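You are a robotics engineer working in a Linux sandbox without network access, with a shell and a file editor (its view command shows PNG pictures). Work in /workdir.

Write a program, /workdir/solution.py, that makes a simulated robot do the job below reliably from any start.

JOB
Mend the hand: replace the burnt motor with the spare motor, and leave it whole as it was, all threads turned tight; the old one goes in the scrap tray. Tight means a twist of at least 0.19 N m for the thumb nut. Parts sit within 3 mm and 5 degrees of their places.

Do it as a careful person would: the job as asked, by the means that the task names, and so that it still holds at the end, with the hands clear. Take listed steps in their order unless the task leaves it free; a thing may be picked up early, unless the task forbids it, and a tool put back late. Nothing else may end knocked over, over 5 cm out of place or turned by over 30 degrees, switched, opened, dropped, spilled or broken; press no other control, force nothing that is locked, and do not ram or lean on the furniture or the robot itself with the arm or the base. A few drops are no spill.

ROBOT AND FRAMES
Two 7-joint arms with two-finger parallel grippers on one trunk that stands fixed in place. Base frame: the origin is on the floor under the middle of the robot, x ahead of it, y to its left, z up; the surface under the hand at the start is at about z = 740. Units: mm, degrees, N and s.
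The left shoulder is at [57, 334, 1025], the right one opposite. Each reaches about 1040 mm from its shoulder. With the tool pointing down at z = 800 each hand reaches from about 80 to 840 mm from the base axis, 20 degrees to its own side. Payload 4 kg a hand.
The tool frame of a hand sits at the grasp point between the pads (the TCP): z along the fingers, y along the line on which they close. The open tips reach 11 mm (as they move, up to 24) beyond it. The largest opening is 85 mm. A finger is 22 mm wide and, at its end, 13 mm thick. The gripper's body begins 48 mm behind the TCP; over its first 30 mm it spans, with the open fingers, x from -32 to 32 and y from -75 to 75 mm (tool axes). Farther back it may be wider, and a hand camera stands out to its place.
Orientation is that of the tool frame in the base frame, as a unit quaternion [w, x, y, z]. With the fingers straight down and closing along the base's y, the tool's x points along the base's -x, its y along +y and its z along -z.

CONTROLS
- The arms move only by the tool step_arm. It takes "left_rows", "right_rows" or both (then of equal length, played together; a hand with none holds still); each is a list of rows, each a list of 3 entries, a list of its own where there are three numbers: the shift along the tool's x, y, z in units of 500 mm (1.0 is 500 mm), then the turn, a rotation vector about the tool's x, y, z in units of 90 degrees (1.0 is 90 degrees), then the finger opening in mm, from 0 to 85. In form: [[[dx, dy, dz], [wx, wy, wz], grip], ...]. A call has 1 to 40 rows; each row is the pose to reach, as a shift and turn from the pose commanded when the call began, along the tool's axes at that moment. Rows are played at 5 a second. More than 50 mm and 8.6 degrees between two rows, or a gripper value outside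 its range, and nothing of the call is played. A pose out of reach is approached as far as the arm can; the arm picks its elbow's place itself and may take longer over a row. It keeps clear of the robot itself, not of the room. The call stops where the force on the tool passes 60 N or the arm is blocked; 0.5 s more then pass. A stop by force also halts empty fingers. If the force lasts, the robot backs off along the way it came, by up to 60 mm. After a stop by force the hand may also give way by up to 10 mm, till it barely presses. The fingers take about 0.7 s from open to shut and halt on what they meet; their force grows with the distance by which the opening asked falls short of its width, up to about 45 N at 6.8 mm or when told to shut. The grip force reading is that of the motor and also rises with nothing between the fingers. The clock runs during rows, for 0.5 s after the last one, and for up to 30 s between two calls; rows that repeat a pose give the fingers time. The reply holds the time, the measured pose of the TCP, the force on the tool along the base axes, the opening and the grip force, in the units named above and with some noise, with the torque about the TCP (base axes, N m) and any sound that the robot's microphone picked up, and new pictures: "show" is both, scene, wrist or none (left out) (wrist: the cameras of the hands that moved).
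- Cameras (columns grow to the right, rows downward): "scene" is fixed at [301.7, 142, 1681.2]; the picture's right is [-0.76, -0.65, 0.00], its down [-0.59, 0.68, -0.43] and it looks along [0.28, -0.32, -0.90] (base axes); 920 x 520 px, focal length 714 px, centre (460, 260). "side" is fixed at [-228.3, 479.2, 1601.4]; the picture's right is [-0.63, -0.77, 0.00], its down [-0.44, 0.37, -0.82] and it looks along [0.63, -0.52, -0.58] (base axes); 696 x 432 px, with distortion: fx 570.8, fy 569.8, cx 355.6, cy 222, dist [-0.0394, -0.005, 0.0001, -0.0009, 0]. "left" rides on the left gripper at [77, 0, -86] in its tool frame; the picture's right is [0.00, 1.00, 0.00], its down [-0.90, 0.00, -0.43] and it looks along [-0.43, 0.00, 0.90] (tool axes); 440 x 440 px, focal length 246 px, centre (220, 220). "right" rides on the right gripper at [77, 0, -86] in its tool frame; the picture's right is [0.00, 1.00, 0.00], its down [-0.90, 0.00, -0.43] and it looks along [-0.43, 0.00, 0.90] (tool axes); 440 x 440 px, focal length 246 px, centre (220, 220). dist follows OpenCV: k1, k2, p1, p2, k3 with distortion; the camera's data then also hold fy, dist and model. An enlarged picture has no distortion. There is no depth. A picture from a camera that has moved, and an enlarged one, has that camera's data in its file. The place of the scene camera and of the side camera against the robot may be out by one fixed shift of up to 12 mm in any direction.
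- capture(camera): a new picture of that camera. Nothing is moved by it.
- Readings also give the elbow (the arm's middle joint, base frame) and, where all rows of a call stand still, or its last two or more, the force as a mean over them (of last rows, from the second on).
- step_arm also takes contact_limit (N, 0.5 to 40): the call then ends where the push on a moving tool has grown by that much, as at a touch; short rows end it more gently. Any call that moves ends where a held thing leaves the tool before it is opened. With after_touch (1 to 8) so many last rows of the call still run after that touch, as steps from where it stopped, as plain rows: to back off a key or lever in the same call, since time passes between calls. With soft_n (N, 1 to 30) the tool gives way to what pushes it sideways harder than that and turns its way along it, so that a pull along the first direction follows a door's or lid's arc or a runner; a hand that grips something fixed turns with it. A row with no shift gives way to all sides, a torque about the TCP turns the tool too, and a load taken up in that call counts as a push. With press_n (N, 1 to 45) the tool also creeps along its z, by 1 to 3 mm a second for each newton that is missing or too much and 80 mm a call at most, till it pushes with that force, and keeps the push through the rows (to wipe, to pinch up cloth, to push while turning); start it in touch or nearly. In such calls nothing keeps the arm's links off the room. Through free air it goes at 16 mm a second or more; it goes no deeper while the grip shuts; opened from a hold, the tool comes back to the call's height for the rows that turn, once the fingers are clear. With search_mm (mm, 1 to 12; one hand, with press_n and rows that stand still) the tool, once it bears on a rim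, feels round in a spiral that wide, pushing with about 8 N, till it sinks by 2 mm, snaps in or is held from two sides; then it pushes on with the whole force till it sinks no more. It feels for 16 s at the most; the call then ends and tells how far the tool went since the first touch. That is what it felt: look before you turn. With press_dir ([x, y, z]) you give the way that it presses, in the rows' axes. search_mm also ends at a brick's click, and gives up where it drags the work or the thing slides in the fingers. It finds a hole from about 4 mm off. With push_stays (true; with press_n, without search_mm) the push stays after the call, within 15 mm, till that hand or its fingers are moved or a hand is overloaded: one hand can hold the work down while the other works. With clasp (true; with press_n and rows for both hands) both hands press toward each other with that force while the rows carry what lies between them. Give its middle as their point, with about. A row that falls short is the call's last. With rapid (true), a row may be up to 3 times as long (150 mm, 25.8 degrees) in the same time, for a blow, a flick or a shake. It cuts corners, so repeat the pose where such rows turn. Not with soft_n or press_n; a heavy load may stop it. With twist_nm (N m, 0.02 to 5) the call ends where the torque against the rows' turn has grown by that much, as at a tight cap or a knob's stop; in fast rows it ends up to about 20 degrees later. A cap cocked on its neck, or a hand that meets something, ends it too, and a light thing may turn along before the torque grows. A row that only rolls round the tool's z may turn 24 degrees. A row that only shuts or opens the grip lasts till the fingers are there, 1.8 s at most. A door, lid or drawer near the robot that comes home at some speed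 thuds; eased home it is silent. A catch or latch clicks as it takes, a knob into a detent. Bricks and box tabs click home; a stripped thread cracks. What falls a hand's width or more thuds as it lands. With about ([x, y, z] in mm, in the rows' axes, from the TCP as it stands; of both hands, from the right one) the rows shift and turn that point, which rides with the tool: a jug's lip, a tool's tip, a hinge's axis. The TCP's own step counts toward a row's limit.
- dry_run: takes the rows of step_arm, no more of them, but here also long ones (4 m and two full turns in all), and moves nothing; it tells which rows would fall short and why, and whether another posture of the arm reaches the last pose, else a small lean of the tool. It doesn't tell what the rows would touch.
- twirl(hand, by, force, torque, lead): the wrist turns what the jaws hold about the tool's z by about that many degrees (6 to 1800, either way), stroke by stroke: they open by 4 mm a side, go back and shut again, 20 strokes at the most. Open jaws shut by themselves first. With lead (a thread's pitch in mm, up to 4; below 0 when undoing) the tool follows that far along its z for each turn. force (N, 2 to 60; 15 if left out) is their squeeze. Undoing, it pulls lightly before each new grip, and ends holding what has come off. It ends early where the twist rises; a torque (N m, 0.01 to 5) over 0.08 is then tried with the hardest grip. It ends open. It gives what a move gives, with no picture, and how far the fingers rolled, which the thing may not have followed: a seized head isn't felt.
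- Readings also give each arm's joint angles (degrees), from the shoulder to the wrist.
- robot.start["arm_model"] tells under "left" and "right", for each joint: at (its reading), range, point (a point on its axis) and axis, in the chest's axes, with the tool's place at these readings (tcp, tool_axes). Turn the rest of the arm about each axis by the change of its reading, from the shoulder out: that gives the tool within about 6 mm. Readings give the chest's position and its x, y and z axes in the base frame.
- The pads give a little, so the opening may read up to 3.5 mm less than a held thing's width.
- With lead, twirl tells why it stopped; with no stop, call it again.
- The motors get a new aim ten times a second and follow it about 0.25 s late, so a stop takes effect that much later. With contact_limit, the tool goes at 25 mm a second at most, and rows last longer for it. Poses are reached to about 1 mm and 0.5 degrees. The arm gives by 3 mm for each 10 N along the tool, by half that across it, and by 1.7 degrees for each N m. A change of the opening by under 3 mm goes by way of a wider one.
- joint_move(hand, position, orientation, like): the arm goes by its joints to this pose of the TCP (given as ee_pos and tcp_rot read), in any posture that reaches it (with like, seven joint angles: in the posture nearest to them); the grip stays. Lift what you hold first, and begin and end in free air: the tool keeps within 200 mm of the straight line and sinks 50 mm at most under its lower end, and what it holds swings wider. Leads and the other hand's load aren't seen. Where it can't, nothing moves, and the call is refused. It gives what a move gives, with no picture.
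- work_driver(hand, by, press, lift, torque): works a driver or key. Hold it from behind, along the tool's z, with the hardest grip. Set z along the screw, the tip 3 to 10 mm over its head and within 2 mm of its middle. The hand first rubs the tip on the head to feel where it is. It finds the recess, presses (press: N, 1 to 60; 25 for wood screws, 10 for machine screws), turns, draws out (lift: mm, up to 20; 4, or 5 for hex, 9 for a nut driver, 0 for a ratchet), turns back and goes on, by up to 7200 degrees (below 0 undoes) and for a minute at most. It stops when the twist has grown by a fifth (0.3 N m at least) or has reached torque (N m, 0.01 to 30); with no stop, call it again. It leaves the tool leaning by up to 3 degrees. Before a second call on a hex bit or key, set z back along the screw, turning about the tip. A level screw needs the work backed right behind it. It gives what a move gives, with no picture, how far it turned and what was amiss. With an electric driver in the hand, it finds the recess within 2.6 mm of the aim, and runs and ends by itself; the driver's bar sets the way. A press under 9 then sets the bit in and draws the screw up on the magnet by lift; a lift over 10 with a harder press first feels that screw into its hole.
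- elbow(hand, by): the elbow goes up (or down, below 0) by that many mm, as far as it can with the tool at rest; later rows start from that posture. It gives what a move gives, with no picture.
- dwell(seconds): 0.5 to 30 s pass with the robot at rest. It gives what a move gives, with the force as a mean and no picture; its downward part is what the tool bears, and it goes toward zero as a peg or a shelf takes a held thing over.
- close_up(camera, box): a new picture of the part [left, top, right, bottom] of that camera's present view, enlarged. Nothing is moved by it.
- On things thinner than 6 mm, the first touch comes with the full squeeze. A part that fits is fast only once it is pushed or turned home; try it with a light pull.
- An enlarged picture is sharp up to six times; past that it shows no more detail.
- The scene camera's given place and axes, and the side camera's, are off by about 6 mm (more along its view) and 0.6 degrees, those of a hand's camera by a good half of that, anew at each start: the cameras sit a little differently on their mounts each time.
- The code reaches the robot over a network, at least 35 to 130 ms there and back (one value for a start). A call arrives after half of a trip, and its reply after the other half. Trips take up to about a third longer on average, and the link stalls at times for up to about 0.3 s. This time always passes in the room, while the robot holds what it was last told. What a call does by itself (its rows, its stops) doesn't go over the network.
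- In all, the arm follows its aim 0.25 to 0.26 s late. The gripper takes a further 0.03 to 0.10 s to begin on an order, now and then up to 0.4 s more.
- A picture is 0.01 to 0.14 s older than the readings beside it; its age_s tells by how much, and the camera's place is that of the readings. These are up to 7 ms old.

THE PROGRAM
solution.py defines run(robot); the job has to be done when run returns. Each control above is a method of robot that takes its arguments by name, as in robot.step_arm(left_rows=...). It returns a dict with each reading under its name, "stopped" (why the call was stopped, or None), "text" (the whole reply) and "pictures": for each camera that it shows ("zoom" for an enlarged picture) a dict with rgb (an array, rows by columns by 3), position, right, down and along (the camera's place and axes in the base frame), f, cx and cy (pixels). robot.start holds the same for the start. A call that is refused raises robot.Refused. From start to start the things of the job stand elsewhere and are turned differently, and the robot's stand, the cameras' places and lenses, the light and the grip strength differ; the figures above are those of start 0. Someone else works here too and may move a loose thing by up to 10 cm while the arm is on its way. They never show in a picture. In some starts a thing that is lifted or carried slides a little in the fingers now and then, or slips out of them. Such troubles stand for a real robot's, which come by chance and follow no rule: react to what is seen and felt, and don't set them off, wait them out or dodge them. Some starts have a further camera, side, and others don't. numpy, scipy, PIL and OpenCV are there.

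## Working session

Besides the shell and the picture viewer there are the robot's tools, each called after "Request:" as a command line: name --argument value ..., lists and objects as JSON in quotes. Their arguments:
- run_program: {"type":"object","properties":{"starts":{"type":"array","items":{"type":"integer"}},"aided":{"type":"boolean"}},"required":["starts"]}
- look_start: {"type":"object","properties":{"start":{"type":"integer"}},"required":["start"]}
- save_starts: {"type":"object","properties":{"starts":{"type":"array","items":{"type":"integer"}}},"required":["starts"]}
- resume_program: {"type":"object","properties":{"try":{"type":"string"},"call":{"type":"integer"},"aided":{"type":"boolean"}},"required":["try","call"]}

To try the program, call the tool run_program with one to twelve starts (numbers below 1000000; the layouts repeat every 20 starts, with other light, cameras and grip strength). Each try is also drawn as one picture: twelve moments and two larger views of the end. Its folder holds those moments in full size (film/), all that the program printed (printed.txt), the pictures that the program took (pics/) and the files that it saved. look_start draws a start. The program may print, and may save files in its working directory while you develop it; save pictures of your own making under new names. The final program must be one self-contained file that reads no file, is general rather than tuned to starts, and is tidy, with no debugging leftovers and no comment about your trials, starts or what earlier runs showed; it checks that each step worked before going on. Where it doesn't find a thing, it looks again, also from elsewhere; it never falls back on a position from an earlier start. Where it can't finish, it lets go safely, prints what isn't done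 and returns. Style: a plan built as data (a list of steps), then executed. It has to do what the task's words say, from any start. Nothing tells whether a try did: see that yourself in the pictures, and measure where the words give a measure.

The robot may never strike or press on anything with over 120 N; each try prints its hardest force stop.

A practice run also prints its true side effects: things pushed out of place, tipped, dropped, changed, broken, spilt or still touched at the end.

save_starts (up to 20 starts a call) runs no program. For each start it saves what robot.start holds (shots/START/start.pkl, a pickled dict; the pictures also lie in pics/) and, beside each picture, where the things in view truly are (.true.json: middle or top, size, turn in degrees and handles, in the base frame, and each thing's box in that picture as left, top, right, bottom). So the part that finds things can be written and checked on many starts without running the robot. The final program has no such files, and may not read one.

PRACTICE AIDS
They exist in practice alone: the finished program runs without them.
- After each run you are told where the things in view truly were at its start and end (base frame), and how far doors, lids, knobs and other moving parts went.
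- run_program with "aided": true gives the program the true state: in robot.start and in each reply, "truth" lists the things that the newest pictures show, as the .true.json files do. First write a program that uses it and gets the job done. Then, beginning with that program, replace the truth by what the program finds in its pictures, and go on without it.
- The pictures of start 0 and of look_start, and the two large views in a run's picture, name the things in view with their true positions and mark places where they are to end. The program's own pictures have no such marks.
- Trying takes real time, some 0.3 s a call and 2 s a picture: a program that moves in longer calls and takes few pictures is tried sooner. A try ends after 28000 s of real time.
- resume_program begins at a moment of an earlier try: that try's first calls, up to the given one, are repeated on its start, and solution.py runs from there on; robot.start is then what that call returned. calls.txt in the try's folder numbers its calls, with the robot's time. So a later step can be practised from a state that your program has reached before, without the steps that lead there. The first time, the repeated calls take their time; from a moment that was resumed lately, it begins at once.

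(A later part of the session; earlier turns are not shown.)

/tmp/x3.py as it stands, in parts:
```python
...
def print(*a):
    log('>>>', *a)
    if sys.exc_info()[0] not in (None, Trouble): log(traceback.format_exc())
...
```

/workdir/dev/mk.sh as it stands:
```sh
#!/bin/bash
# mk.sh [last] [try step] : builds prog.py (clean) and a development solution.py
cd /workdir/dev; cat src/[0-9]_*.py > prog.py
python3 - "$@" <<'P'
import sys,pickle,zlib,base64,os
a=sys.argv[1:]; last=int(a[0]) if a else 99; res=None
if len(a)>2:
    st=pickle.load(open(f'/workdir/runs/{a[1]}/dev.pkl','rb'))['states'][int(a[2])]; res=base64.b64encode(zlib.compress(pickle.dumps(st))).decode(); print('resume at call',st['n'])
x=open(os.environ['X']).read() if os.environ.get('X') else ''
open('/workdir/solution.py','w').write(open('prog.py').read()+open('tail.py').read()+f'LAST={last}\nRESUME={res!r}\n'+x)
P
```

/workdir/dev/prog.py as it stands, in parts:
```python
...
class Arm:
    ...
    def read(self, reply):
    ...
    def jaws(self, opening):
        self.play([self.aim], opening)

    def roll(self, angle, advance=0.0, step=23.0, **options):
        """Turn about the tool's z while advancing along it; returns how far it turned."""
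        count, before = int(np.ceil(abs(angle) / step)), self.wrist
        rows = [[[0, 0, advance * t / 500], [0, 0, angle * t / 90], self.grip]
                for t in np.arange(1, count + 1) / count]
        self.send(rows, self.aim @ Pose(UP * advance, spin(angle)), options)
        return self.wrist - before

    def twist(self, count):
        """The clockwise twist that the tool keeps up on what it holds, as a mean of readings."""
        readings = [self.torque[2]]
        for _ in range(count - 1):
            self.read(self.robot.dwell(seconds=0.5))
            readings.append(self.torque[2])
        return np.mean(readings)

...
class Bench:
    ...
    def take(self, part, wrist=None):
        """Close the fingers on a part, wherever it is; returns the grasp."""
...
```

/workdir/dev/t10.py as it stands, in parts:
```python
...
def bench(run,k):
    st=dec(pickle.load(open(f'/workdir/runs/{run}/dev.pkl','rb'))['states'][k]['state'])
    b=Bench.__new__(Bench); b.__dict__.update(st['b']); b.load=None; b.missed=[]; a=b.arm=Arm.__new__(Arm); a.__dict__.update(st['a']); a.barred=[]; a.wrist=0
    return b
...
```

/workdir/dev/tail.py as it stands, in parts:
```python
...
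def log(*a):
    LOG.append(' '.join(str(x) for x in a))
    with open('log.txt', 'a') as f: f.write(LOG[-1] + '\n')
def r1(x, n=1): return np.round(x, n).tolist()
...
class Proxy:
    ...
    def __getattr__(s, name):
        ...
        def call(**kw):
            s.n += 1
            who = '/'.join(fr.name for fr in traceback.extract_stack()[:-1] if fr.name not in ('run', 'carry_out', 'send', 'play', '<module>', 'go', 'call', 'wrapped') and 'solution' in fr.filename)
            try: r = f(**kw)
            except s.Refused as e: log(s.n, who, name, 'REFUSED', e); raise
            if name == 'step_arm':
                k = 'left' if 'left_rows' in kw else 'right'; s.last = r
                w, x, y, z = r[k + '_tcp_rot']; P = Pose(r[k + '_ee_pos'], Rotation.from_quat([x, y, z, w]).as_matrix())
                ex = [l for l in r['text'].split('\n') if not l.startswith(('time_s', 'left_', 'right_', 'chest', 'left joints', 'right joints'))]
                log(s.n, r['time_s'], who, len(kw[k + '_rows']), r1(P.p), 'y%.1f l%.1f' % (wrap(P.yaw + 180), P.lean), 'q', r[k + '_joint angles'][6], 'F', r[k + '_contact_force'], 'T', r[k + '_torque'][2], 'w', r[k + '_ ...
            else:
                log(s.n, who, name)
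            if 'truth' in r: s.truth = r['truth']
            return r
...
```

Request:
run_program --starts '[24,29,30,31,21,22,26,33]' --aided true

```text
start 24: the program ran to its end; ended at 707 s after 339 calls; force stops 0; side effects: none; picture: runs/020_start24/film.png
truly, at the start (base frame, mm): finger motor middle [514.0, 164.0, 798.0], turned -90.0 degrees; spare motor middle [427.0, 358.0, 764.0], turned -157.0 degrees; drive gear middle [466.0, 155.0, 818.0], turned -90.0 degrees; drive gear middle [514.0, 155.0, 818.0], turned -90.0 degrees; gear guard middle [490.0, 157.0, 838.0], turned -90.0 degrees; thumb nut middle [490.0, 206.0, 838.0], turned -90.0 degrees; thumb nut middle [490.0, 108.0, 838.0], turned -90.0 degrees; burnt motor middle [466.0, 164.0, 798.0], turned -90.0 degrees; scrap tray top [450.0, -150.0, 744.0], turned -90.0 degrees; scrap tray middle [450.0, -150.0, 753.0], turned -90.0 degrees
truly, at the end (base frame, mm): finger motor middle [514.0, 164.0, 798.0], turned -90.0 degrees; spare motor middle [466.0, 164.0, 798.0], turned -90.0 degrees; drive gear middle [466.0, 155.0, 818.0], turned -90.0 degrees; drive gear middle [514.0, 155.0, 818.0], turned -90.0 degrees; gear guard middle [491.0, 156.0, 838.0], turned -90.0 degrees; thumb nut middle [490.0, 206.0, 838.0], turned -66.0 degrees; thumb nut middle [490.0, 108.0, 838.0], turned -7.0 degrees; burnt motor middle [449.0, -151.0, 768.0], turned -100.0 degrees; scrap tray top [450.0, -150.0, 744.0], turned -90.0 degrees; scrap tray middle [450.0, -150.0, 753.0], turned -90.0 degrees
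the first nut is turned to 0.40 N m
the second nut is turned to 0.44 N m

start 29: the program ran to its end; ended at 779 s after 377 calls; force stops 0; side effects: none; picture: runs/020_start29/film.png
truly, at the start (base frame, mm): finger motor middle [564.0, 114.0, 798.0], turned -90.0 degrees; spare motor middle [661.0, 237.0, 764.0], turned 88.0 degrees; drive gear middle [516.0, 105.0, 818.0], turned -90.0 degrees; drive gear middle [564.0, 105.0, 818.0], turned -90.0 degrees; gear guard middle [540.0, 107.0, 838.0], turned -90.0 degrees; thumb nut middle [540.0, 156.0, 838.0], turned -90.0 degrees; thumb nut middle [540.0, 58.0, 838.0], turned -90.0 degrees; burnt motor middle [516.0, 114.0, 798.0], turned -90.0 degrees; scrap tray top [500.0, -200.0, 744.0], turned -90.0 degrees; scrap tray middle [500.0, -200.0, 753.0], turned -90.0 degrees
truly, at the end (base frame, mm): finger motor middle [564.0, 114.0, 798.0], turned -90.0 degrees; spare motor middle [516.0, 114.0, 798.0], turned -90.0 degrees; drive gear middle [515.0, 106.0, 818.0], turned 169.0 degrees; drive gear middle [564.0, 105.0, 818.0], turned -90.0 degrees; gear guard middle [541.0, 107.0, 838.0], turned -90.0 degrees; thumb nut middle [540.0, 156.0, 838.0], turned 2.0 degrees; thumb nut middle [540.0, 58.0, 838.0], turned 0.0 degrees; burnt motor middle [500.0, -200.0, 768.0], turned -80.0 degrees; scrap tray top [500.0, -200.0, 744.0], turned -90.0 degrees; scrap tray middle [500.0, -200.0, 753.0], turned -90.0 degrees; leaflet middle [877.0, 87.0, 873.0], turned -84.0 degrees
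trouble (fit the spare motor): the spare motor slipped out of the fingers
trouble (fit the spare motor): the spare motor slipped out of the fingers
trouble (fit the gear): the gear slipped out of the fingers
the first nut is turned to 0.34 N m
the second nut is turned to 0.29 N m

start 30: the program ran to its end; ended at 777 s after 345 calls; force stops 0; side effects: none; picture: runs/020_start30/film.png
truly, at the start (base frame, mm): finger motor middle [664.0, 14.0, 798.0], turned -90.0 degrees; spare motor middle [625.0, 174.0, 764.0], turned 170.0 degrees; drive gear middle [616.0, 5.0, 818.0], turned -90.0 degrees; drive gear middle [664.0, 5.0, 818.0], turned -90.0 degrees; gear guard middle [640.0, 7.0, 838.0], turned -90.0 degrees; thumb nut middle [640.0, 56.0, 838.0], turned -90.0 degrees; thumb nut middle [640.0, -42.0, 838.0], turned -90.0 degrees; burnt motor middle [616.0, 14.0, 798.0], turned -90.0 degrees; scrap tray top [600.0, -300.0, 744.0], turned -90.0 degrees; scrap tray middle [600.0, -300.0, 753.0], turned -90.0 degrees
truly, at the end (base frame, mm): finger motor middle [664.0, 14.0, 798.0], turned -90.0 degrees; spare motor middle [616.0, 14.0, 798.0], turned -90.0 degrees; drive gear middle [616.0, 5.0, 818.0], turned -89.0 degrees; drive gear middle [664.0, 5.0, 818.0], turned -90.0 degrees; gear guard middle [640.0, 7.0, 838.0], turned -90.0 degrees; thumb nut middle [640.0, 56.0, 838.0], turned -169.0 degrees; thumb nut middle [640.0, -42.0, 838.0], turned -24.0 degrees; burnt motor middle [599.0, -300.0, 768.0], turned -40.0 degrees; scrap tray top [600.0, -300.0, 744.0], turned -90.0 degrees; scrap tray middle [600.0, -300.0, 753.0], turned -90.0 degrees; leaflet middle [994.0, 90.0, 873.0], turned -86.0 degrees
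the first nut is turned to 0.33 N m
the second nut is turned to 0.29 N m

start 31: the program ran to its end; ended at 762 s after 337 calls; force stops 0; side effects: none; picture: runs/020_start31/film.png
truly, at the start (base frame, mm): finger motor middle [614.0, 14.0, 798.0], turned -90.0 degrees; spare motor middle [467.0, 60.0, 764.0], turned -57.0 degrees; drive gear middle [566.0, 5.0, 818.0], turned -90.0 degrees; drive gear middle [614.0, 5.0, 818.0], turned -90.0 degrees; gear guard middle [590.0, 7.0, 838.0], turned -90.0 degrees; thumb nut middle [590.0, 56.0, 838.0], turned -90.0 degrees; thumb nut middle [590.0, -42.0, 838.0], turned -90.0 degrees; burnt motor middle [566.0, 14.0, 798.0], turned -90.0 degrees; scrap tray top [550.0, -300.0, 744.0], turned -90.0 degrees; scrap tray middle [550.0, -300.0, 753.0], turned -90.0 degrees
truly, at the end (base frame, mm): finger motor middle [614.0, 14.0, 798.0], turned -90.0 degrees; spare motor middle [566.0, 14.0, 798.0], turned -90.0 degrees; drive gear middle [566.0, 5.0, 818.0], turned -89.0 degrees; drive gear middle [614.0, 5.0, 818.0], turned -90.0 degrees; gear guard middle [591.0, 7.0, 838.0], turned -90.0 degrees; thumb nut middle [590.0, 56.0, 838.0], turned 29.0 degrees; thumb nut middle [590.0, -42.0, 838.0], turned 13.0 degrees; burnt motor middle [552.0, -300.0, 768.0], turned -80.0 degrees; scrap tray top [550.0, -300.0, 744.0], turned -90.0 degrees; scrap tray middle [550.0, -300.0, 753.0], turned -90.0 degrees; leaflet middle [909.0, -13.0, 873.0], turned -73.0 degrees
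the first nut is turned to 0.32 N m
the second nut is turned to 0.28 N m

start 21: the program ran to its end; ended at 747 s after 334 calls; force stops 0; side effects: none; picture: runs/020_start21/film.png
truly, at the start (base frame, mm): finger motor middle [614.0, 164.0, 798.0], turned -90.0 degrees; spare motor middle [554.0, 348.0, 764.0], turned -171.0 degrees; drive gear middle [566.0, 155.0, 818.0], turned -90.0 degrees; drive gear middle [614.0, 155.0, 818.0], turned -90.0 degrees; gear guard middle [590.0, 157.0, 838.0], turned -90.0 degrees; thumb nut middle [590.0, 206.0, 838.0], turned -90.0 degrees; thumb nut middle [590.0, 108.0, 838.0], turned -90.0 degrees; burnt motor middle [566.0, 164.0, 798.0], turned -90.0 degrees; scrap tray top [550.0, -150.0, 744.0], turned -90.0 degrees; scrap tray middle [550.0, -150.0, 753.0], turned -90.0 degrees
truly, at the end (base frame, mm): finger motor middle [614.0, 164.0, 798.0], turned -90.0 degrees; spare motor middle [566.0, 164.0, 798.0], turned -90.0 degrees; drive gear middle [566.0, 154.0, 818.0], turned -89.0 degrees; drive gear middle [614.0, 155.0, 818.0], turned -90.0 degrees; gear guard middle [591.0, 156.0, 838.0], turned -90.0 degrees; thumb nut middle [590.0, 206.0, 838.0], turned -116.0 degrees; thumb nut middle [590.0, 108.0, 838.0], turned 7.0 degrees; burnt motor middle [551.0, -151.0, 768.0], turned -80.0 degrees; scrap tray top [550.0, -150.0, 744.0], turned -90.0 degrees; leaflet middle [818.0, 77.0, 873.0], turned -103.0 degrees; scrap tray middle [550.0, -150.0, 753.0], turned -90.0 degrees
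the first nut is turned to 0.30 N m
the second nut is turned to 0.28 N m

start 22: the program ran to its end; ended at 823 s after 384 calls; force stops 0; side effects: none; picture: runs/020_start22/film.png
truly, at the start (base frame, mm): finger motor middle [564.0, 114.0, 798.0], turned -90.0 degrees; spare motor middle [395.0, 362.0, 764.0], turned 126.0 degrees; drive gear middle [516.0, 105.0, 818.0], turned -90.0 degrees; drive gear middle [564.0, 105.0, 818.0], turned -90.0 degrees; gear guard middle [540.0, 107.0, 838.0], turned -90.0 degrees; thumb nut middle [540.0, 156.0, 838.0], turned -90.0 degrees; thumb nut middle [540.0, 58.0, 838.0], turned -90.0 degrees; burnt motor middle [516.0, 114.0, 798.0], turned -90.0 degrees; scrap tray top [500.0, -200.0, 744.0], turned -90.0 degrees; scrap tray middle [500.0, -200.0, 753.0], turned -90.0 degrees
truly, at the end (base frame, mm): finger motor middle [564.0, 114.0, 798.0], turned -90.0 degrees; spare motor middle [516.0, 114.0, 798.0], turned -90.0 degrees; drive gear middle [516.0, 104.0, 818.0], turned -90.0 degrees; drive gear middle [564.0, 105.0, 818.0], turned -90.0 degrees; gear guard middle [540.0, 107.0, 838.0], turned -90.0 degrees; thumb nut middle [540.0, 156.0, 838.0], turned 180.0 degrees; thumb nut middle [540.0, 58.0, 838.0], turned 6.0 degrees; burnt motor middle [502.0, -199.0, 768.0], turned -80.0 degrees; scrap tray top [500.0, -200.0, 744.0], turned -90.0 degrees; leaflet middle [834.0, -15.0, 873.0], turned -107.0 degrees; scrap tray middle [500.0, -200.0, 753.0], turned -90.0 degrees
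trouble (put on the first nut): the first nut slipped out of the fingers
the first nut is turned to 0.36 N m
the second nut is turned to 0.31 N m

start 26: the program ran to its end; ended at 771 s after 358 calls; force stops 0; side effects: none; picture: runs/020_start26/film.png
truly, at the start (base frame, mm): finger motor middle [614.0, 114.0, 798.0], turned -90.0 degrees; spare motor middle [721.0, 205.0, 764.0], turned 86.0 degrees; drive gear middle [566.0, 105.0, 818.0], turned -90.0 degrees; drive gear middle [614.0, 105.0, 818.0], turned -90.0 degrees; gear guard middle [590.0, 107.0, 838.0], turned -90.0 degrees; thumb nut middle [590.0, 156.0, 838.0], turned -90.0 degrees; thumb nut middle [590.0, 58.0, 838.0], turned -90.0 degrees; burnt motor middle [566.0, 114.0, 798.0], turned -90.0 degrees; scrap tray top [550.0, -200.0, 744.0], turned -90.0 degrees; scrap tray middle [550.0, -200.0, 753.0], turned -90.0 degrees
truly, at the end (base frame, mm): finger motor middle [614.0, 114.0, 798.0], turned -90.0 degrees; spare motor middle [566.0, 114.0, 798.0], turned -90.0 degrees; drive gear middle [566.0, 105.0, 818.0], turned -89.0 degrees; drive gear middle [614.0, 105.0, 818.0], turned -90.0 degrees; gear guard middle [591.0, 106.0, 838.0], turned -90.0 degrees; thumb nut middle [590.0, 156.0, 838.0], turned -74.0 degrees; thumb nut middle [590.0, 58.0, 838.0], turned 2.0 degrees; burnt motor middle [549.0, -196.0, 768.0], turned -61.0 degrees; scrap tray top [550.0, -200.0, 744.0], turned -90.0 degrees; scrap tray middle [550.0, -200.0, 753.0], turned -90.0 degrees; leaflet middle [929.0, 18.0, 873.0], turned -103.0 degrees
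the first nut is turned to 0.32 N m
the second nut is turned to 0.35 N m

start 33: the program ran to its end; ended at 738 s after 334 calls; force stops 0; side effects: none; picture: runs/020_start33/film.png
truly, at the start (base frame, mm): finger motor middle [564.0, 164.0, 798.0], turned -90.0 degrees; spare motor middle [446.0, 92.0, 764.0], turned -148.0 degrees; drive gear middle [516.0, 155.0, 818.0], turned -90.0 degrees; drive gear middle [564.0, 155.0, 818.0], turned -90.0 degrees; gear guard middle [540.0, 157.0, 838.0], turned -90.0 degrees; thumb nut middle [540.0, 206.0, 838.0], turned -90.0 degrees; thumb nut middle [540.0, 108.0, 838.0], turned -90.0 degrees; burnt motor middle [516.0, 164.0, 798.0], turned -90.0 degrees; scrap tray top [500.0, -150.0, 744.0], turned -90.0 degrees; scrap tray middle [500.0, -150.0, 753.0], turned -90.0 degrees
truly, at the end (base frame, mm): finger motor middle [564.0, 164.0, 798.0], turned -90.0 degrees; spare motor middle [516.0, 164.0, 798.0], turned -90.0 degrees; drive gear middle [516.0, 155.0, 818.0], turned -89.0 degrees; drive gear middle [564.0, 155.0, 818.0], turned -90.0 degrees; gear guard middle [540.0, 156.0, 838.0], turned -91.0 degrees; thumb nut middle [540.0, 206.0, 838.0], turned 116.0 degrees; thumb nut middle [540.0, 108.0, 838.0], turned 37.0 degrees; burnt motor middle [500.0, -150.0, 768.0], turned -80.0 degrees; scrap tray top [500.0, -150.0, 744.0], turned -90.0 degrees; scrap tray middle [500.0, -150.0, 753.0], turned -90.0 degrees; leaflet middle [882.0, 230.0, 873.0], turned -69.0 degrees
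the first nut is turned to 0.31 N m
the second nut is turned to 0.33 N m
```

```bash
cd /workdir; ls; ls runs/020_start29 runs/020_start29/pics | head -40; ls start0/pics shots 2>/dev/null | head -40
```

```text
__pycache__
dev
dump.py
pics
runs
shots
solution.py
start0
runs/020_start29:
calls.txt
dev.pkl
film
film.png
log.txt
pics
printed.txt
solution.py

runs/020_start29/pics:
000_left.json
000_left.png
000_right.json
000_right.png
000_scene.json
000_scene.png
000_side.json
000_side.png
003_left.json
003_left.png
006_left.json
006_left.png
008_left.json
008_left.png
011_zoom.json
011_zoom.png
012_zoom.json
012_zoom.png
014_zoom.json
014_zoom.png
015_zoom.json
015_zoom.png
017_zoom.json
017_zoom.png
018_zoom.json
018_zoom.png
021_zoom.json
021_zoom.png
022_zoom.json
shots:
0
1
10
11
12
13
14
15
16
17
18
19
2
3
4
5
6
7
8
9

start0/pics:
000_left.json
000_left.png
000_right.json
000_right.png
000_scene.json
000_scene.png
000_side.json
000_side.png
```

View /workdir/runs/020_start29/film.png

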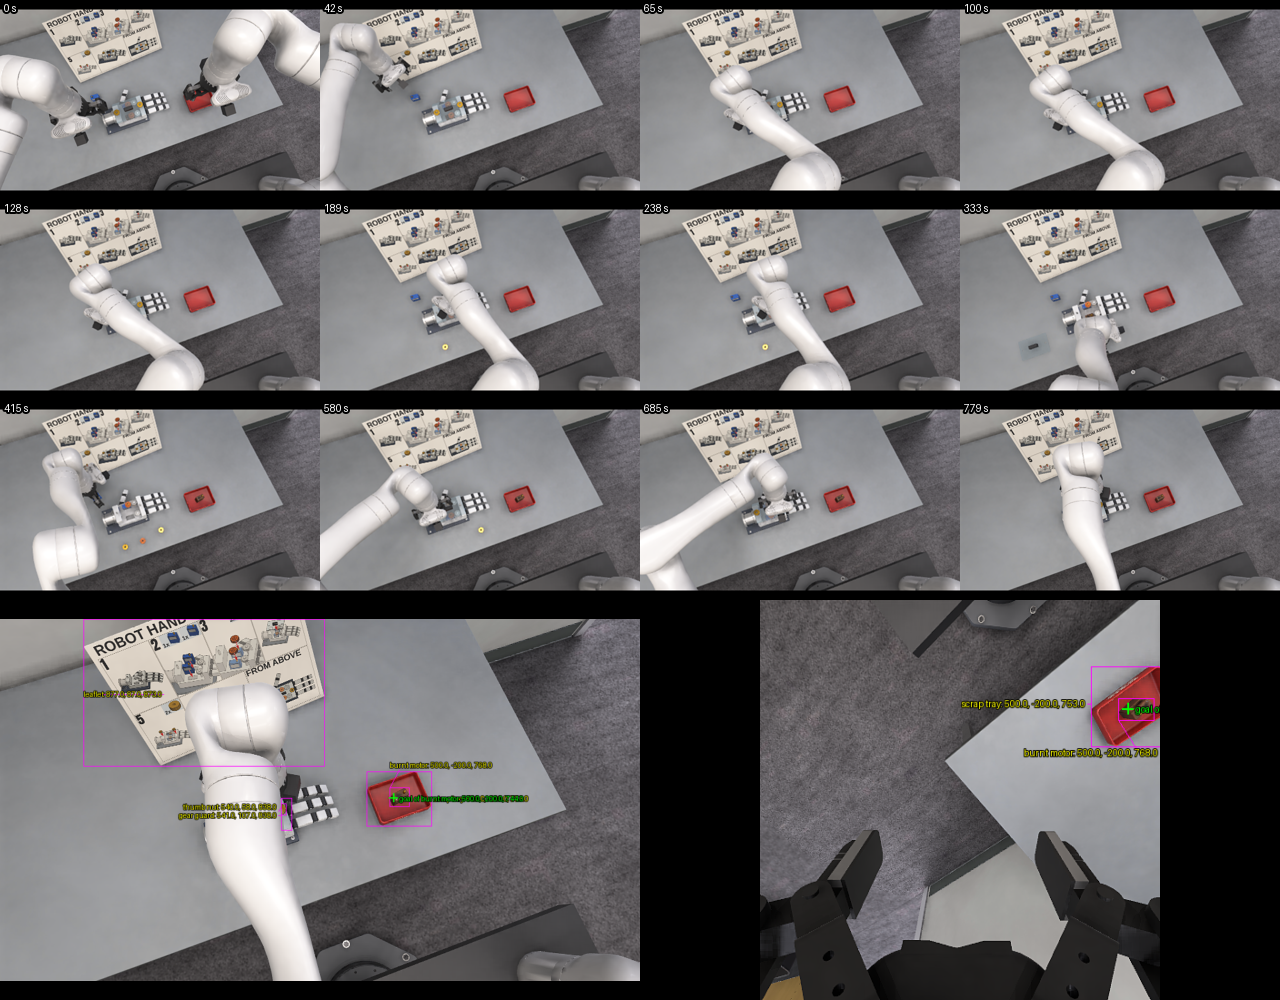

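```bash
cd /workdir; ls pics dev/*.png /tmp/*.png 2>/dev/null | head -30; python3 -c "
from PIL import Image
im=Image.open('runs/020_start29/pics/000_side.png'); print(im.size)
im.resize((im.width*2,im.height*2),Image.LANCZOS).save('/tmp/a.png')"
```

```text
/tmp/a.png
/tmp/b.png
/tmp/m0.png
/tmp/m1.png
/tmp/m2.png
/tmp/m3.png
/tmp/m4.png

pics:
(696, 432)
```

View /tmp/a.png

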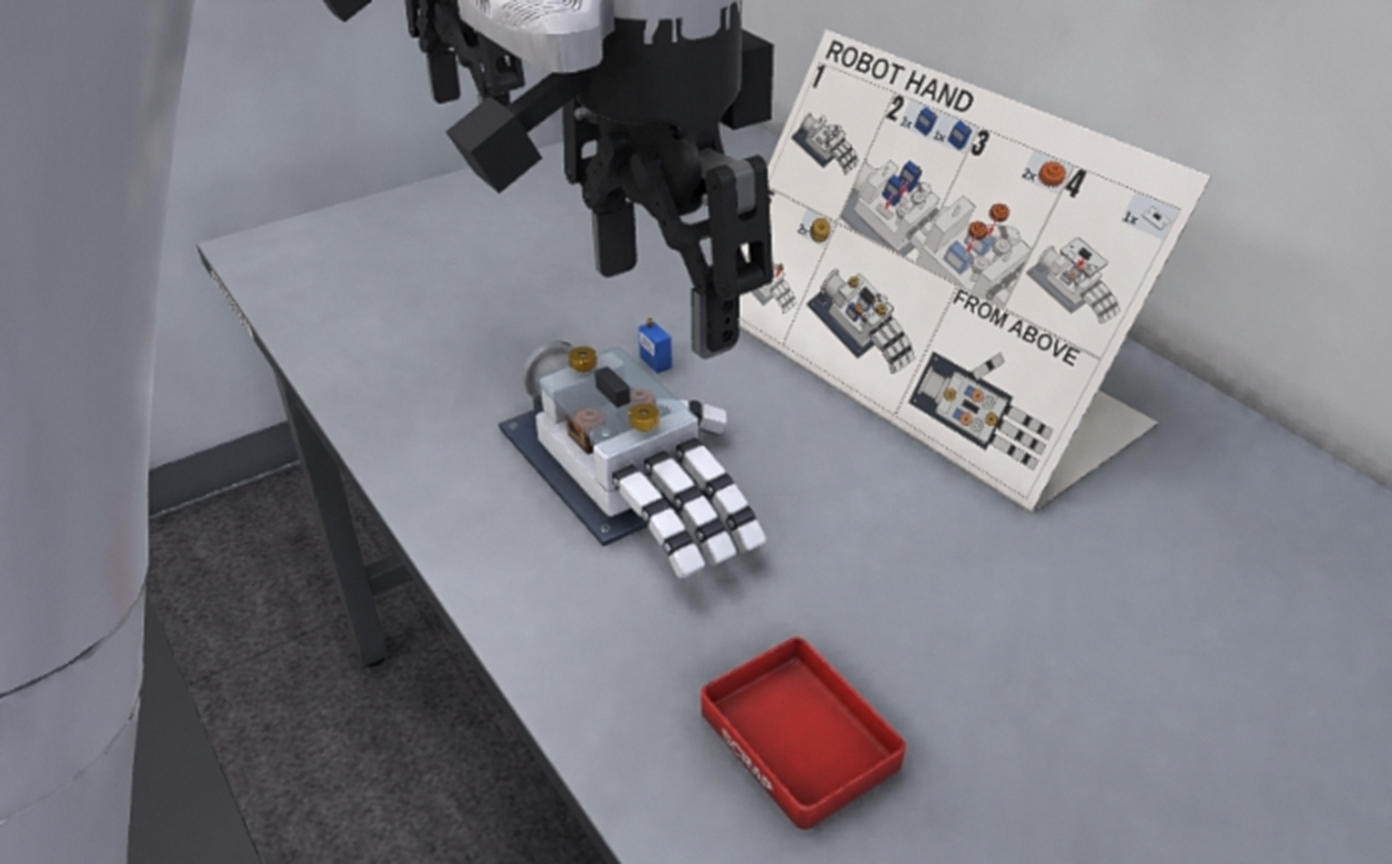

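```bash
cd /workdir/runs; for r in 020_start24 020_start30; do grep -B9 ">>> the .* nut is turned" $r/log.txt | cut -c1-170; done; grep -h "turned to" 0*/printed.txt | awk '{print $(NF-2)}' | sort | uniq -c | tr '\n' ';'
```

```text
262 554.8 tighten/roll 2 [489.9, 205.9, 857.2] y-93.0 l0.3 q -74.6 F [2.2, -0.6, -4.0] T 0.18 w 22.5 51.4 
263 555.8 tighten/roll 2 [489.9, 205.9, 857.2] y-95.8 l0.3 q -72.4 F [1.2, -0.4, -1.2] T 0.32 w 22.5 52.1 
264 tighten/twist dwell
265 557.9 tighten/roll 2 [489.9, 206.0, 857.2] y-98.6 l0.3 q -70.1 F [-0.4, -1.2, -1.7] T 0.34 w 22.5 52.2 
266 tighten/twist dwell
267 559.9 tighten/roll 2 [489.9, 206.1, 857.3] y-101.8 l0.3 q -67.6 F [0.0, 0.2, -0.2] T 0.29 w 22.5 51.8 
268 tighten/twist dwell
269 561.9 tighten/roll 2 [489.9, 206.1, 857.3] y-104.5 l0.3 q -65.2 F [0.1, -0.3, 0.0] T 0.53 w 22.5 52.0 
270 tighten/twist dwell
>>> the first nut is turned to 0.40 N m
--
324 tighten/twist dwell
325 693.5 tighten/roll 2 [489.9, 108.0, 856.6] y179.4 l0.1 q -25.6 F [-0.4, 0.7, -0.6] T 0.31 w 22.3 52.1 
326 tighten/twist dwell
327 695.6 tighten/roll 2 [489.8, 108.0, 856.6] y176.4 l0.2 q -23.4 F [0.2, 2.7, -0.3] T 0.33 w 22.3 51.9 
328 tighten/twist dwell
329 697.6 tighten/roll 2 [489.8, 108.0, 856.5] y173.2 l0.4 q -20.8 F [-0.7, -0.3, -3.4] T 0.32 w 22.3 51.8 
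330 tighten/twist dwell
331 699.6 tighten/roll 2 [489.7, 107.9, 856.5] y170.5 l0.4 q -18.6 F [0.1, 2.5, -1.4] T 0.41 w 22.3 52.0 
332 tighten/twist dwell
>>> the second nut is turned to 0.44 N m
273 620.7 tighten/jaws 1 [640.1, 55.5, 857.6] y-81.8 l0.0 q -107.7 F [-3.9, 1.1, 1.0] T -0.01 w 22.1 47.6 
274 621.7 tighten/roll 2 [640.1, 55.4, 857.6] y-84.2 l0.1 q -105.6 F [-2.9, 0.1, 1.5] T 0.22 w 22.1 47.9 
275 622.7 tighten/roll 2 [640.1, 55.4, 857.6] y-87.2 l0.1 q -102.8 F [0.2, -0.1, 0.1] T 0.17 w 22.1 48.2 
276 623.7 tighten/roll 2 [640.0, 55.5, 857.6] y-90.2 l0.1 q -100.1 F [0.3, -2.1, -0.6] T 0.22 w 22.1 47.4 
277 624.7 tighten/roll 2 [640.0, 55.5, 857.6] y-93.0 l0.1 q -97.6 F [-0.8, 0.0, 2.4] T 0.26 w 22.1 47.8 
278 625.7 tighten/roll 2 [640.0, 55.6, 857.6] y-95.9 l0.0 q -94.9 F [0.2, -0.4, 0.0] T 0.34 w 22.1 48.0 
279 tighten/twist dwell
280 627.7 tighten/roll 2 [640.0, 55.6, 857.5] y-98.8 l0.2 q -92.3 F [-4.3, 0.0, 1.5] T 0.43 w 22.1 47.2 
281 tighten/twist dwell
>>> the first nut is turned to 0.33 N m
--
330 762.6 tighten/roll 2 [639.8, -42.4, 857.6] y-83.4 l0.2 q -117.1 F [-1.1, 0.1, -0.1] T 0.11 w 22.4 47.6 
331 763.5 tighten/roll 2 [639.8, -42.4, 857.6] y-86.4 l0.2 q -114.2 F [-0.1, -0.1, 0.1] T 0.18 w 22.4 47.3 
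332 764.5 tighten/roll 2 [639.8, -42.4, 857.6] y-89.2 l0.2 q -111.4 F [-0.3, 0.0, 1.9] T 0.3 w 22.4 47.8 
333 tighten/twist dwell
334 766.6 tighten/roll 2 [639.8, -42.4, 857.6] y-91.9 l0.2 q -108.8 F [-0.5, -1.4, 2.4] T 0.17 w 22.4 48.2 
335 767.6 tighten/roll 2 [639.8, -42.4, 857.5] y-95.1 l0.1 q -105.8 F [-0.3, 0.5, 1.8] T 0.31 w 22.4 47.3 
336 tighten/twist dwell
337 769.7 tighten/roll 2 [639.8, -42.3, 857.5] y-98.0 l0.1 q -103.1 F [-0.5, 0.2, 1.1] T 0.37 w 22.4 47.5 
338 tighten/twist dwell
>>> the second nut is turned to 0.29 N m
      3 0.28;      4 0.29;      3 0.30;      3 0.31;      3 0.32;      6 0.33;      2 0.34;      3 0.35;      2 0.36;      1 0.40;      1 0.44;      1 0.46;
```

```bash
cd /workdir/dev; python3 - <<'P'
s=open('tail.py').read()
s=s.replace("""            else:
                log(s.n, who, name)""","""            elif name == 'dwell':
                log(s.n, who, name, r['left_torque'], r['right_torque'], r['left_contact_force'])
            else:
                log(s.n, who, name)""")
open('tail.py','w').write(s)
P
cat > /tmp/x4.py <<'P'
def extra(bench):
    arm, nut = bench.arm, bench.parts["first nut"]
    bench.take(nut, -100)
    def rd(tag):
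        v = []
        for _ in range(8):
            arm.read(bench.robot.dwell(seconds=0.5)); v.append(arm.torque[2])
        w = []
        for _ in range(3):
            arm.read(bench.robot.dwell(seconds=2)); w.append(arm.torque[2])
        log('TW', tag, r1(arm.wrist), r1(v, 2), 'mean %.3f sd %.3f' % (np.mean(v), np.std(v, ddof=1)), 'long', r1(w, 2))
    rd('rest')
    for k in range(12):
        arm.roll(3, step=1.5)
        log('TW after roll', r1(arm.torque, 2))
        rd(k)
        if abs(arm.twist(4)) > 0.45: break
    for k in range(14):
        arm.roll(-3, step=1.5)
        rd(-k)
    arm.jaws(30)
    rd('open')
P
X=/tmp/x4.py ./mk.sh 3
```

```text
(no output)
```

Request:
run_program --starts '[24,30]' --aided true

```text
start 24: the program ran to its end; ended at 581 s after 411 calls; force stops 0; side effects: none; picture: runs/021_start24/film.png
truly, at the start (base frame, mm): finger motor middle [514.0, 164.0, 798.0], turned -90.0 degrees; spare motor middle [427.0, 358.0, 764.0], turned -157.0 degrees; drive gear middle [466.0, 155.0, 818.0], turned -90.0 degrees; drive gear middle [514.0, 155.0, 818.0], turned -90.0 degrees; gear guard middle [490.0, 157.0, 838.0], turned -90.0 degrees; thumb nut middle [490.0, 206.0, 838.0], turned -90.0 degrees; thumb nut middle [490.0, 108.0, 838.0], turned -90.0 degrees; burnt motor middle [466.0, 164.0, 798.0], turned -90.0 degrees; scrap tray top [450.0, -150.0, 744.0], turned -90.0 degrees; scrap tray middle [450.0, -150.0, 753.0], turned -90.0 degrees
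truly, at the end (base frame, mm): finger motor middle [514.0, 164.0, 798.0], turned -90.0 degrees; spare motor middle [427.0, 358.0, 764.0], turned -157.0 degrees; drive gear middle [466.0, 155.0, 818.0], turned -90.0 degrees; drive gear middle [514.0, 155.0, 818.0], turned -90.0 degrees; gear guard middle [490.0, 157.0, 838.0], turned -90.0 degrees; thumb nut middle [490.0, 206.0, 838.0], turned -84.0 degrees; thumb nut middle [490.0, 108.0, 838.0], turned -90.0 degrees; burnt motor middle [466.0, 164.0, 798.0], turned -90.0 degrees; scrap tray top [450.0, -150.0, 744.0], turned -90.0 degrees; scrap tray middle [450.0, -150.0, 753.0], turned -90.0 degrees; leaflet middle [868.0, 27.0, 873.0], turned -85.0 degrees

start 30: the program ran to its end; ended at 579 s after 410 calls; force stops 0; side effects: none; picture: runs/021_start30/film.png
truly, at the start (base frame, mm): finger motor middle [664.0, 14.0, 798.0], turned -90.0 degrees; spare motor middle [625.0, 174.0, 764.0], turned 170.0 degrees; drive gear middle [616.0, 5.0, 818.0], turned -90.0 degrees; drive gear middle [664.0, 5.0, 818.0], turned -90.0 degrees; gear guard middle [640.0, 7.0, 838.0], turned -90.0 degrees; thumb nut middle [640.0, 56.0, 838.0], turned -90.0 degrees; thumb nut middle [640.0, -42.0, 838.0], turned -90.0 degrees; burnt motor middle [616.0, 14.0, 798.0], turned -90.0 degrees; scrap tray top [600.0, -300.0, 744.0], turned -90.0 degrees; scrap tray middle [600.0, -300.0, 753.0], turned -90.0 degrees
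truly, at the end (base frame, mm): finger motor middle [664.0, 14.0, 798.0], turned -90.0 degrees; spare motor middle [625.0, 174.0, 764.0], turned 170.0 degrees; drive gear middle [616.0, 5.0, 818.0], turned -90.0 degrees; drive gear middle [664.0, 5.0, 818.0], turned -90.0 degrees; gear guard middle [640.0, 7.0, 838.0], turned -90.0 degrees; thumb nut middle [640.0, 56.0, 838.0], turned -79.0 degrees; thumb nut middle [640.0, -42.0, 838.0], turned -90.0 degrees; burnt motor middle [616.0, 14.0, 798.0], turned -90.0 degrees; scrap tray top [600.0, -300.0, 744.0], turned -90.0 degrees; leaflet middle [994.0, 90.0, 873.0], turned -86.0 degrees; scrap tray middle [600.0, -300.0, 753.0], turned -90.0 degrees
```

```bash
cd /workdir/runs; for r in 021_start24 021_start30; do echo $r; grep "^TW" $r/log.txt | grep -v "after roll" | cut -c1-150; done
```

```text
021_start24
TW rest -106.5 [-0.02, 0.02, -0.01, -0.02, 0.03, 0.03, -0.01, 0.09] mean 0.014 sd 0.037 long [0.03, 0.03, 0.06]
TW 0 -103.7 [0.0, -0.08, -0.01, 0.06, -0.02, 0.03, 0.03, 0.08] mean 0.011 sd 0.050 long [0.08, -0.01, 0.06]
TW 1 -100.8 [0.08, 0.04, -0.07, 0.11, 0.04, 0.13, -0.05, 0.0] mean 0.035 sd 0.072 long [0.12, -0.02, 0.03]
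TW 2 -97.9 [0.2, 0.05, 0.02, -0.07, -0.04, 0.01, -0.01, 0.17] mean 0.041 sd 0.096 long [0.12, 0.15, -0.06]
TW 3 -94.8 [0.19, 0.13, 0.12, 0.12, -0.01, 0.13, -0.06, 0.17] mean 0.099 sd 0.087 long [0.06, 0.02, -0.02]
TW 4 -91.9 [0.22, 0.09, 0.15, 0.17, 0.12, 0.09, 0.03, 0.01] mean 0.110 sd 0.070 long [0.23, 0.05, 0.07]
TW 5 -88.8 [0.25, 0.15, -0.02, 0.0, 0.09, 0.11, 0.1, 0.17] mean 0.106 sd 0.088 long [0.0, 0.14, 0.15]
TW 6 -86.2 [0.29, 0.06, 0.09, 0.08, 0.13, 0.11, 0.19, 0.11] mean 0.133 sd 0.075 long [0.09, 0.18, 0.1]
TW 7 -83.1 [0.22, 0.27, 0.21, 0.12, 0.1, 0.09, 0.19, 0.22] mean 0.177 sd 0.066 long [0.08, 0.14, 0.18]
TW 8 -80.3 [0.32, 0.15, 0.11, 0.18, 0.17, 0.24, 0.24, 0.23] mean 0.205 sd 0.066 long [0.27, 0.08, 0.05]
TW 9 -77.3 [0.36, 0.21, 0.33, 0.14, 0.33, 0.12, 0.34, 0.11] mean 0.242 sd 0.109 long [0.21, 0.11, 0.08]
TW 10 -74.2 [0.17, 0.33, 0.3, 0.24, 0.08, 0.27, 0.22, 0.1] mean 0.214 sd 0.091 long [0.19, 0.32, 0.13]
TW 11 -71.2 [0.25, 0.16, 0.15, 0.14, 0.34, 0.12, 0.27, 0.14] mean 0.196 sd 0.080 long [0.31, 0.34, 0.24]
TW 0 -74.1 [0.23, 0.22, 0.15, 0.13, 0.13, 0.07, 0.08, 0.09] mean 0.138 sd 0.061 long [0.05, 0.07, 0.07]
TW -1 -76.8 [-0.14, -0.03, -0.02, 0.03, -0.09, -0.06, -0.04, -0.02] mean -0.046 sd 0.051 long [0.03, 0.01, 0.02]
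TW -2 -80.0 [-0.22, -0.13, -0.15, -0.16, -0.11, -0.12, -0.16, -0.11] mean -0.145 sd 0.037 long [-0.1, -0.11, -0.12]
TW -3 -82.6 [-0.24, -0.2, -0.16, -0.08, -0.15, -0.17, -0.15, -0.08] mean -0.154 sd 0.054 long [-0.14, -0.07, -0.14]
TW -4 -85.8 [-0.23, -0.24, -0.17, -0.19, -0.15, -0.11, -0.17, -0.14] mean -0.175 sd 0.044 long [-0.12, -0.11, -0.05]
TW -5 -88.5 [-0.22, -0.22, -0.05, -0.12, -0.17, -0.1, -0.12, -0.08] mean -0.135 sd 0.063 long [-0.13, -0.08, -0.03]
TW -6 -91.6 [-0.19, -0.09, -0.07, -0.11, -0.11, -0.02, -0.05, -0.06] mean -0.087 sd 0.051 long [-0.09, -0.06, -0.17]
TW -7 -94.6 [-0.1, -0.05, -0.15, 0.02, -0.16, 0.04, -0.12, 0.06] mean -0.058 sd 0.088 long [-0.04, 0.08, 0.01]
TW -8 -97.8 [0.06, 0.07, 0.09, -0.04, 0.02, 0.06, -0.02, 0.05] mean 0.036 sd 0.046 long [0.07, 0.06, 0.1]
TW -9 -100.9 [0.01, -0.06, 0.05, -0.03, 0.07, 0.13, -0.11, 0.14] mean 0.025 sd 0.089 long [-0.06, 0.0, -0.06]
TW -10 -104.0 [-0.05, -0.06, 0.09, 0.07, -0.01, -0.04, 0.04, -0.06] mean -0.003 sd 0.061 long [0.03, 0.08, -0.02]
TW -11 -106.9 [-0.02, 0.03, 0.02, -0.05, -0.03, 0.0, 0.05, 0.03] mean 0.004 sd 0.035 long [-0.03, 0.08, -0.03]
TW -12 -109.9 [0.02, 0.02, -0.02, -0.03, 0.04, 0.03, 0.04, 0.01] mean 0.014 sd 0.026 long [0.0, -0.01, -0.03]
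TW -13 -112.7 [-0.05, -0.03, -0.01, 0.05, 0.0, 0.0, 0.04, 0.0] mean 0.000 sd 0.033 long [0.01, 0.0, 0.02]
TW open -112.7 [0.0, -0.01, 0.0, 0.02, 0.02, -0.02, 0.01, 0.02] mean 0.005 sd 0.015 long [0.01, 0.0, -0.01]
021_start30
TW rest -85.7 [-0.04, -0.04, -0.02, 0.03, -0.06, -0.02, -0.02, -0.03] mean -0.025 sd 0.026 long [-0.03, -0.03, -0.04]
TW 0 -82.8 [0.0, 0.02, 0.0, -0.02, -0.05, -0.02, 0.0, 0.0] mean -0.009 sd 0.021 long [0.0, -0.05, 0.01]
TW 1 -79.9 [0.07, 0.01, -0.03, -0.02, 0.01, -0.03, -0.08, 0.02] mean -0.006 sd 0.044 long [0.06, 0.01, -0.02]
TW 2 -77.0 [0.05, 0.03, 0.06, -0.02, 0.04, 0.0, 0.05, 0.05] mean 0.033 sd 0.028 long [-0.03, -0.09, 0.02]
TW 3 -73.9 [0.11, 0.01, 0.05, 0.11, -0.05, 0.01, -0.05, 0.05] mean 0.030 sd 0.062 long [0.05, 0.08, 0.1]
TW 4 -71.0 [0.19, 0.04, 0.1, 0.07, -0.01, 0.1, -0.02, 0.06] mean 0.066 sd 0.067 long [-0.03, 0.08, 0.05]
TW 5 -67.8 [0.04, 0.13, 0.12, -0.01, 0.13, 0.05, 0.12, -0.02] mean 0.070 sd 0.063 long [-0.03, 0.12, 0.11]
TW 6 -64.7 [0.16, 0.06, 0.19, 0.18, -0.02, 0.12, 0.18, 0.02] mean 0.111 sd 0.081 long [0.0, 0.11, 0.1]
TW 7 -62.0 [0.21, 0.04, 0.02, 0.04, 0.15, 0.03, 0.22, 0.11] mean 0.103 sd 0.082 long [0.02, 0.31, 0.1]
TW 8 -59.1 [0.15, 0.18, 0.19, 0.11, 0.15, 0.17, 0.15, 0.08] mean 0.147 sd 0.037 long [0.06, 0.11, 0.19]
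TW 9 -56.3 [0.3, 0.17, 0.2, 0.15, 0.11, 0.18, 0.18, 0.1] mean 0.174 sd 0.062 long [0.13, 0.15, 0.19]
TW 10 -53.0 [0.25, 0.19, 0.06, 0.08, 0.12, 0.06, 0.1, 0.19] mean 0.131 sd 0.071 long [0.04, 0.26, 0.19]
TW 11 -49.9 [0.3, 0.2, 0.14, 0.31, 0.2, 0.15, 0.14, 0.21] mean 0.206 sd 0.067 long [0.15, 0.12, 0.26]
TW 0 -52.9 [-0.06, -0.01, 0.02, 0.08, 0.11, 0.1, 0.02, 0.01] mean 0.034 sd 0.059 long [0.1, 0.06, 0.06]
TW -1 -55.6 [-0.1, -0.13, -0.1, -0.05, -0.04, -0.07, -0.03, -0.05] mean -0.071 sd 0.035 long [-0.05, -0.13, -0.1]
TW -2 -58.6 [-0.22, -0.09, -0.13, -0.09, -0.06, -0.09, -0.11, -0.07] mean -0.107 sd 0.050 long [-0.11, -0.13, -0.07]
TW -3 -61.5 [-0.13, -0.08, -0.15, -0.03, -0.06, -0.12, -0.04, -0.11] mean -0.090 sd 0.044 long [0.0, -0.04, -0.17]
TW -4 -64.7 [-0.16, -0.14, -0.16, -0.03, 0.01, -0.15, -0.14, -0.07] mean -0.105 sd 0.066 long [-0.02, -0.08, -0.1]
TW -5 -67.8 [-0.09, -0.1, 0.03, -0.15, -0.02, -0.02, 0.04, 0.03] mean -0.035 sd 0.071 long [0.01, 0.02, -0.02]
TW -6 -70.5 [-0.13, 0.03, 0.03, 0.06, -0.03, -0.03, -0.01, 0.05] mean -0.004 sd 0.062 long [-0.08, 0.06, 0.03]
TW -7 -73.5 [-0.13, -0.04, 0.0, 0.02, -0.01, -0.06, 0.04, -0.06] mean -0.030 sd 0.054 long [-0.07, -0.1, -0.05]
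TW -8 -76.9 [-0.08, -0.02, 0.04, -0.06, -0.02, 0.01, -0.02, 0.03] mean -0.015 sd 0.041 long [-0.05, -0.01, 0.06]
TW -9 -79.9 [0.01, -0.01, -0.06, -0.02, 0.03, 0.01, 0.06, 0.03] mean 0.006 sd 0.037 long [-0.02, 0.03, 0.06]
TW -10 -82.7 [0.03, -0.02, -0.02, -0.01, 0.04, -0.01, 0.02, 0.08] mean 0.014 sd 0.035 long [0.0, 0.01, -0.09]
TW -11 -85.5 [-0.03, -0.03, -0.03, -0.01, 0.01, -0.01, -0.01, -0.04] mean -0.019 sd 0.016 long [0.03, 0.03, 0.03]
TW -12 -88.8 [0.01, 0.03, 0.01, -0.02, 0.01, -0.03, 0.0, 0.0] mean 0.001 sd 0.019 long [-0.01, -0.01, -0.03]
TW -13 -91.6 [0.02, 0.01, 0.0, 0.01, -0.03, 0.02, 0.03, 0.02] mean 0.010 sd 0.019 long [-0.01, 0.0, -0.06]
TW open -91.6 [0.03, 0.0, -0.02, -0.04, 0.02, 0.03, 0.01, 0.02] mean 0.006 sd 0.025 long [0.0, -0.02, 0.03]
```

```bash
cd /workdir/dev; cat > /tmp/x4.py <<'P'
def extra(bench):
    arm, nut = bench.arm, bench.parts["first nut"]
    bench.take(nut, -140)
    def rd(tag):
        v = []
        for _ in range(12):
            r = bench.robot.dwell(seconds=0.5); arm.read(r); v.append(arm.torque[2])
        log('TW', tag, r1(arm.wrist), 'z', r1(arm.pose.p[2]), r1(v[:3], 2), 'mean %.3f sd %.3f' % (np.mean(v), np.std(v, ddof=1)), 'late %.3f' % np.mean(v[6:]), r1(arm.force))
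        return r
    r = rd('rest')
    log('TEXT', repr(r['text']))
    r = bench.robot.step_arm(**{arm.side + '_rows': [[[0, 0, 0], [0, 0, 0], 0]] * 5}); log('TEXT', repr(r['text']))
    for k in range(20):
        arm.roll(8, step=2)
        rd(k)
    arm.jaws(30)
    rd('open')
P
X=/tmp/x4.py ./mk.sh 3
```

```text
(no output)
```

Request:
run_program --starts '[24,30,21]' --aided true

```text
start 24: the program ran to its end; ended at 373 s after 326 calls; force stops 0; side effects: hr guard is still touched; picture: runs/022_start24/film.png
truly, at the start (base frame, mm): finger motor middle [514.0, 164.0, 798.0], turned -90.0 degrees; spare motor middle [427.0, 358.0, 764.0], turned -157.0 degrees; drive gear middle [466.0, 155.0, 818.0], turned -90.0 degrees; drive gear middle [514.0, 155.0, 818.0], turned -90.0 degrees; gear guard middle [490.0, 157.0, 838.0], turned -90.0 degrees; thumb nut middle [490.0, 206.0, 838.0], turned -90.0 degrees; thumb nut middle [490.0, 108.0, 838.0], turned -90.0 degrees; burnt motor middle [466.0, 164.0, 798.0], turned -90.0 degrees; scrap tray top [450.0, -150.0, 744.0], turned -90.0 degrees; scrap tray middle [450.0, -150.0, 753.0], turned -90.0 degrees
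truly, at the end (base frame, mm): finger motor middle [514.0, 164.0, 798.0], turned -90.0 degrees; spare motor middle [427.0, 358.0, 764.0], turned -157.0 degrees; drive gear middle [466.0, 155.0, 818.0], turned -90.0 degrees; drive gear middle [514.0, 155.0, 818.0], turned -90.0 degrees; gear guard middle [490.0, 157.0, 838.0], turned -90.0 degrees; thumb nut middle [490.0, 206.0, 838.0], turned -119.0 degrees; thumb nut middle [490.0, 108.0, 838.0], turned -90.0 degrees; burnt motor middle [466.0, 164.0, 798.0], turned -90.0 degrees; scrap tray top [450.0, -150.0, 744.0], turned -90.0 degrees; scrap tray middle [450.0, -150.0, 753.0], turned -90.0 degrees; leaflet middle [868.0, 27.0, 873.0], turned -85.0 degrees

start 30: the program ran to its end; ended at 374 s after 325 calls; force stops 0; side effects: none; picture: runs/022_start30/film.png
truly, at the start (base frame, mm): finger motor middle [664.0, 14.0, 798.0], turned -90.0 degrees; spare motor middle [625.0, 174.0, 764.0], turned 170.0 degrees; drive gear middle [616.0, 5.0, 818.0], turned -90.0 degrees; drive gear middle [664.0, 5.0, 818.0], turned -90.0 degrees; gear guard middle [640.0, 7.0, 838.0], turned -90.0 degrees; thumb nut middle [640.0, 56.0, 838.0], turned -90.0 degrees; thumb nut middle [640.0, -42.0, 838.0], turned -90.0 degrees; burnt motor middle [616.0, 14.0, 798.0], turned -90.0 degrees; scrap tray top [600.0, -300.0, 744.0], turned -90.0 degrees; scrap tray middle [600.0, -300.0, 753.0], turned -90.0 degrees
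truly, at the end (base frame, mm): finger motor middle [664.0, 14.0, 798.0], turned -90.0 degrees; spare motor middle [625.0, 174.0, 764.0], turned 170.0 degrees; drive gear middle [616.0, 5.0, 818.0], turned -90.0 degrees; drive gear middle [664.0, 5.0, 818.0], turned -90.0 degrees; gear guard middle [640.0, 7.0, 838.0], turned -90.0 degrees; thumb nut middle [640.0, 56.0, 838.0], turned -116.0 degrees; thumb nut middle [640.0, -42.0, 838.0], turned -90.0 degrees; burnt motor middle [616.0, 14.0, 798.0], turned -90.0 degrees; scrap tray top [600.0, -300.0, 744.0], turned -90.0 degrees; leaflet middle [994.0, 90.0, 873.0], turned -86.0 degrees; scrap tray middle [600.0, -300.0, 753.0], turned -90.0 degrees

start 21: the program ran to its end; ended at 394 s after 326 calls; force stops 0; side effects: none; picture: runs/022_start21/film.png
truly, at the start (base frame, mm): finger motor middle [614.0, 164.0, 798.0], turned -90.0 degrees; spare motor middle [554.0, 348.0, 764.0], turned -171.0 degrees; drive gear middle [566.0, 155.0, 818.0], turned -90.0 degrees; drive gear middle [614.0, 155.0, 818.0], turned -90.0 degrees; gear guard middle [590.0, 157.0, 838.0], turned -90.0 degrees; thumb nut middle [590.0, 206.0, 838.0], turned -90.0 degrees; thumb nut middle [590.0, 108.0, 838.0], turned -90.0 degrees; burnt motor middle [566.0, 164.0, 798.0], turned -90.0 degrees; scrap tray top [550.0, -150.0, 744.0], turned -90.0 degrees; scrap tray middle [550.0, -150.0, 753.0], turned -90.0 degrees
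truly, at the end (base frame, mm): finger motor middle [614.0, 164.0, 798.0], turned -90.0 degrees; spare motor middle [554.0, 348.0, 764.0], turned -171.0 degrees; drive gear middle [566.0, 155.0, 818.0], turned -90.0 degrees; drive gear middle [614.0, 155.0, 818.0], turned -90.0 degrees; gear guard middle [590.0, 157.0, 838.0], turned -90.0 degrees; thumb nut middle [590.0, 206.0, 838.0], turned -116.0 degrees; thumb nut middle [590.0, 108.0, 838.0], turned -90.0 degrees; burnt motor middle [566.0, 164.0, 798.0], turned -90.0 degrees; scrap tray top [550.0, -150.0, 744.0], turned -90.0 degrees; leaflet middle [818.0, 77.0, 873.0], turned -103.0 degrees; scrap tray middle [550.0, -150.0, 753.0], turned -90.0 degrees
```

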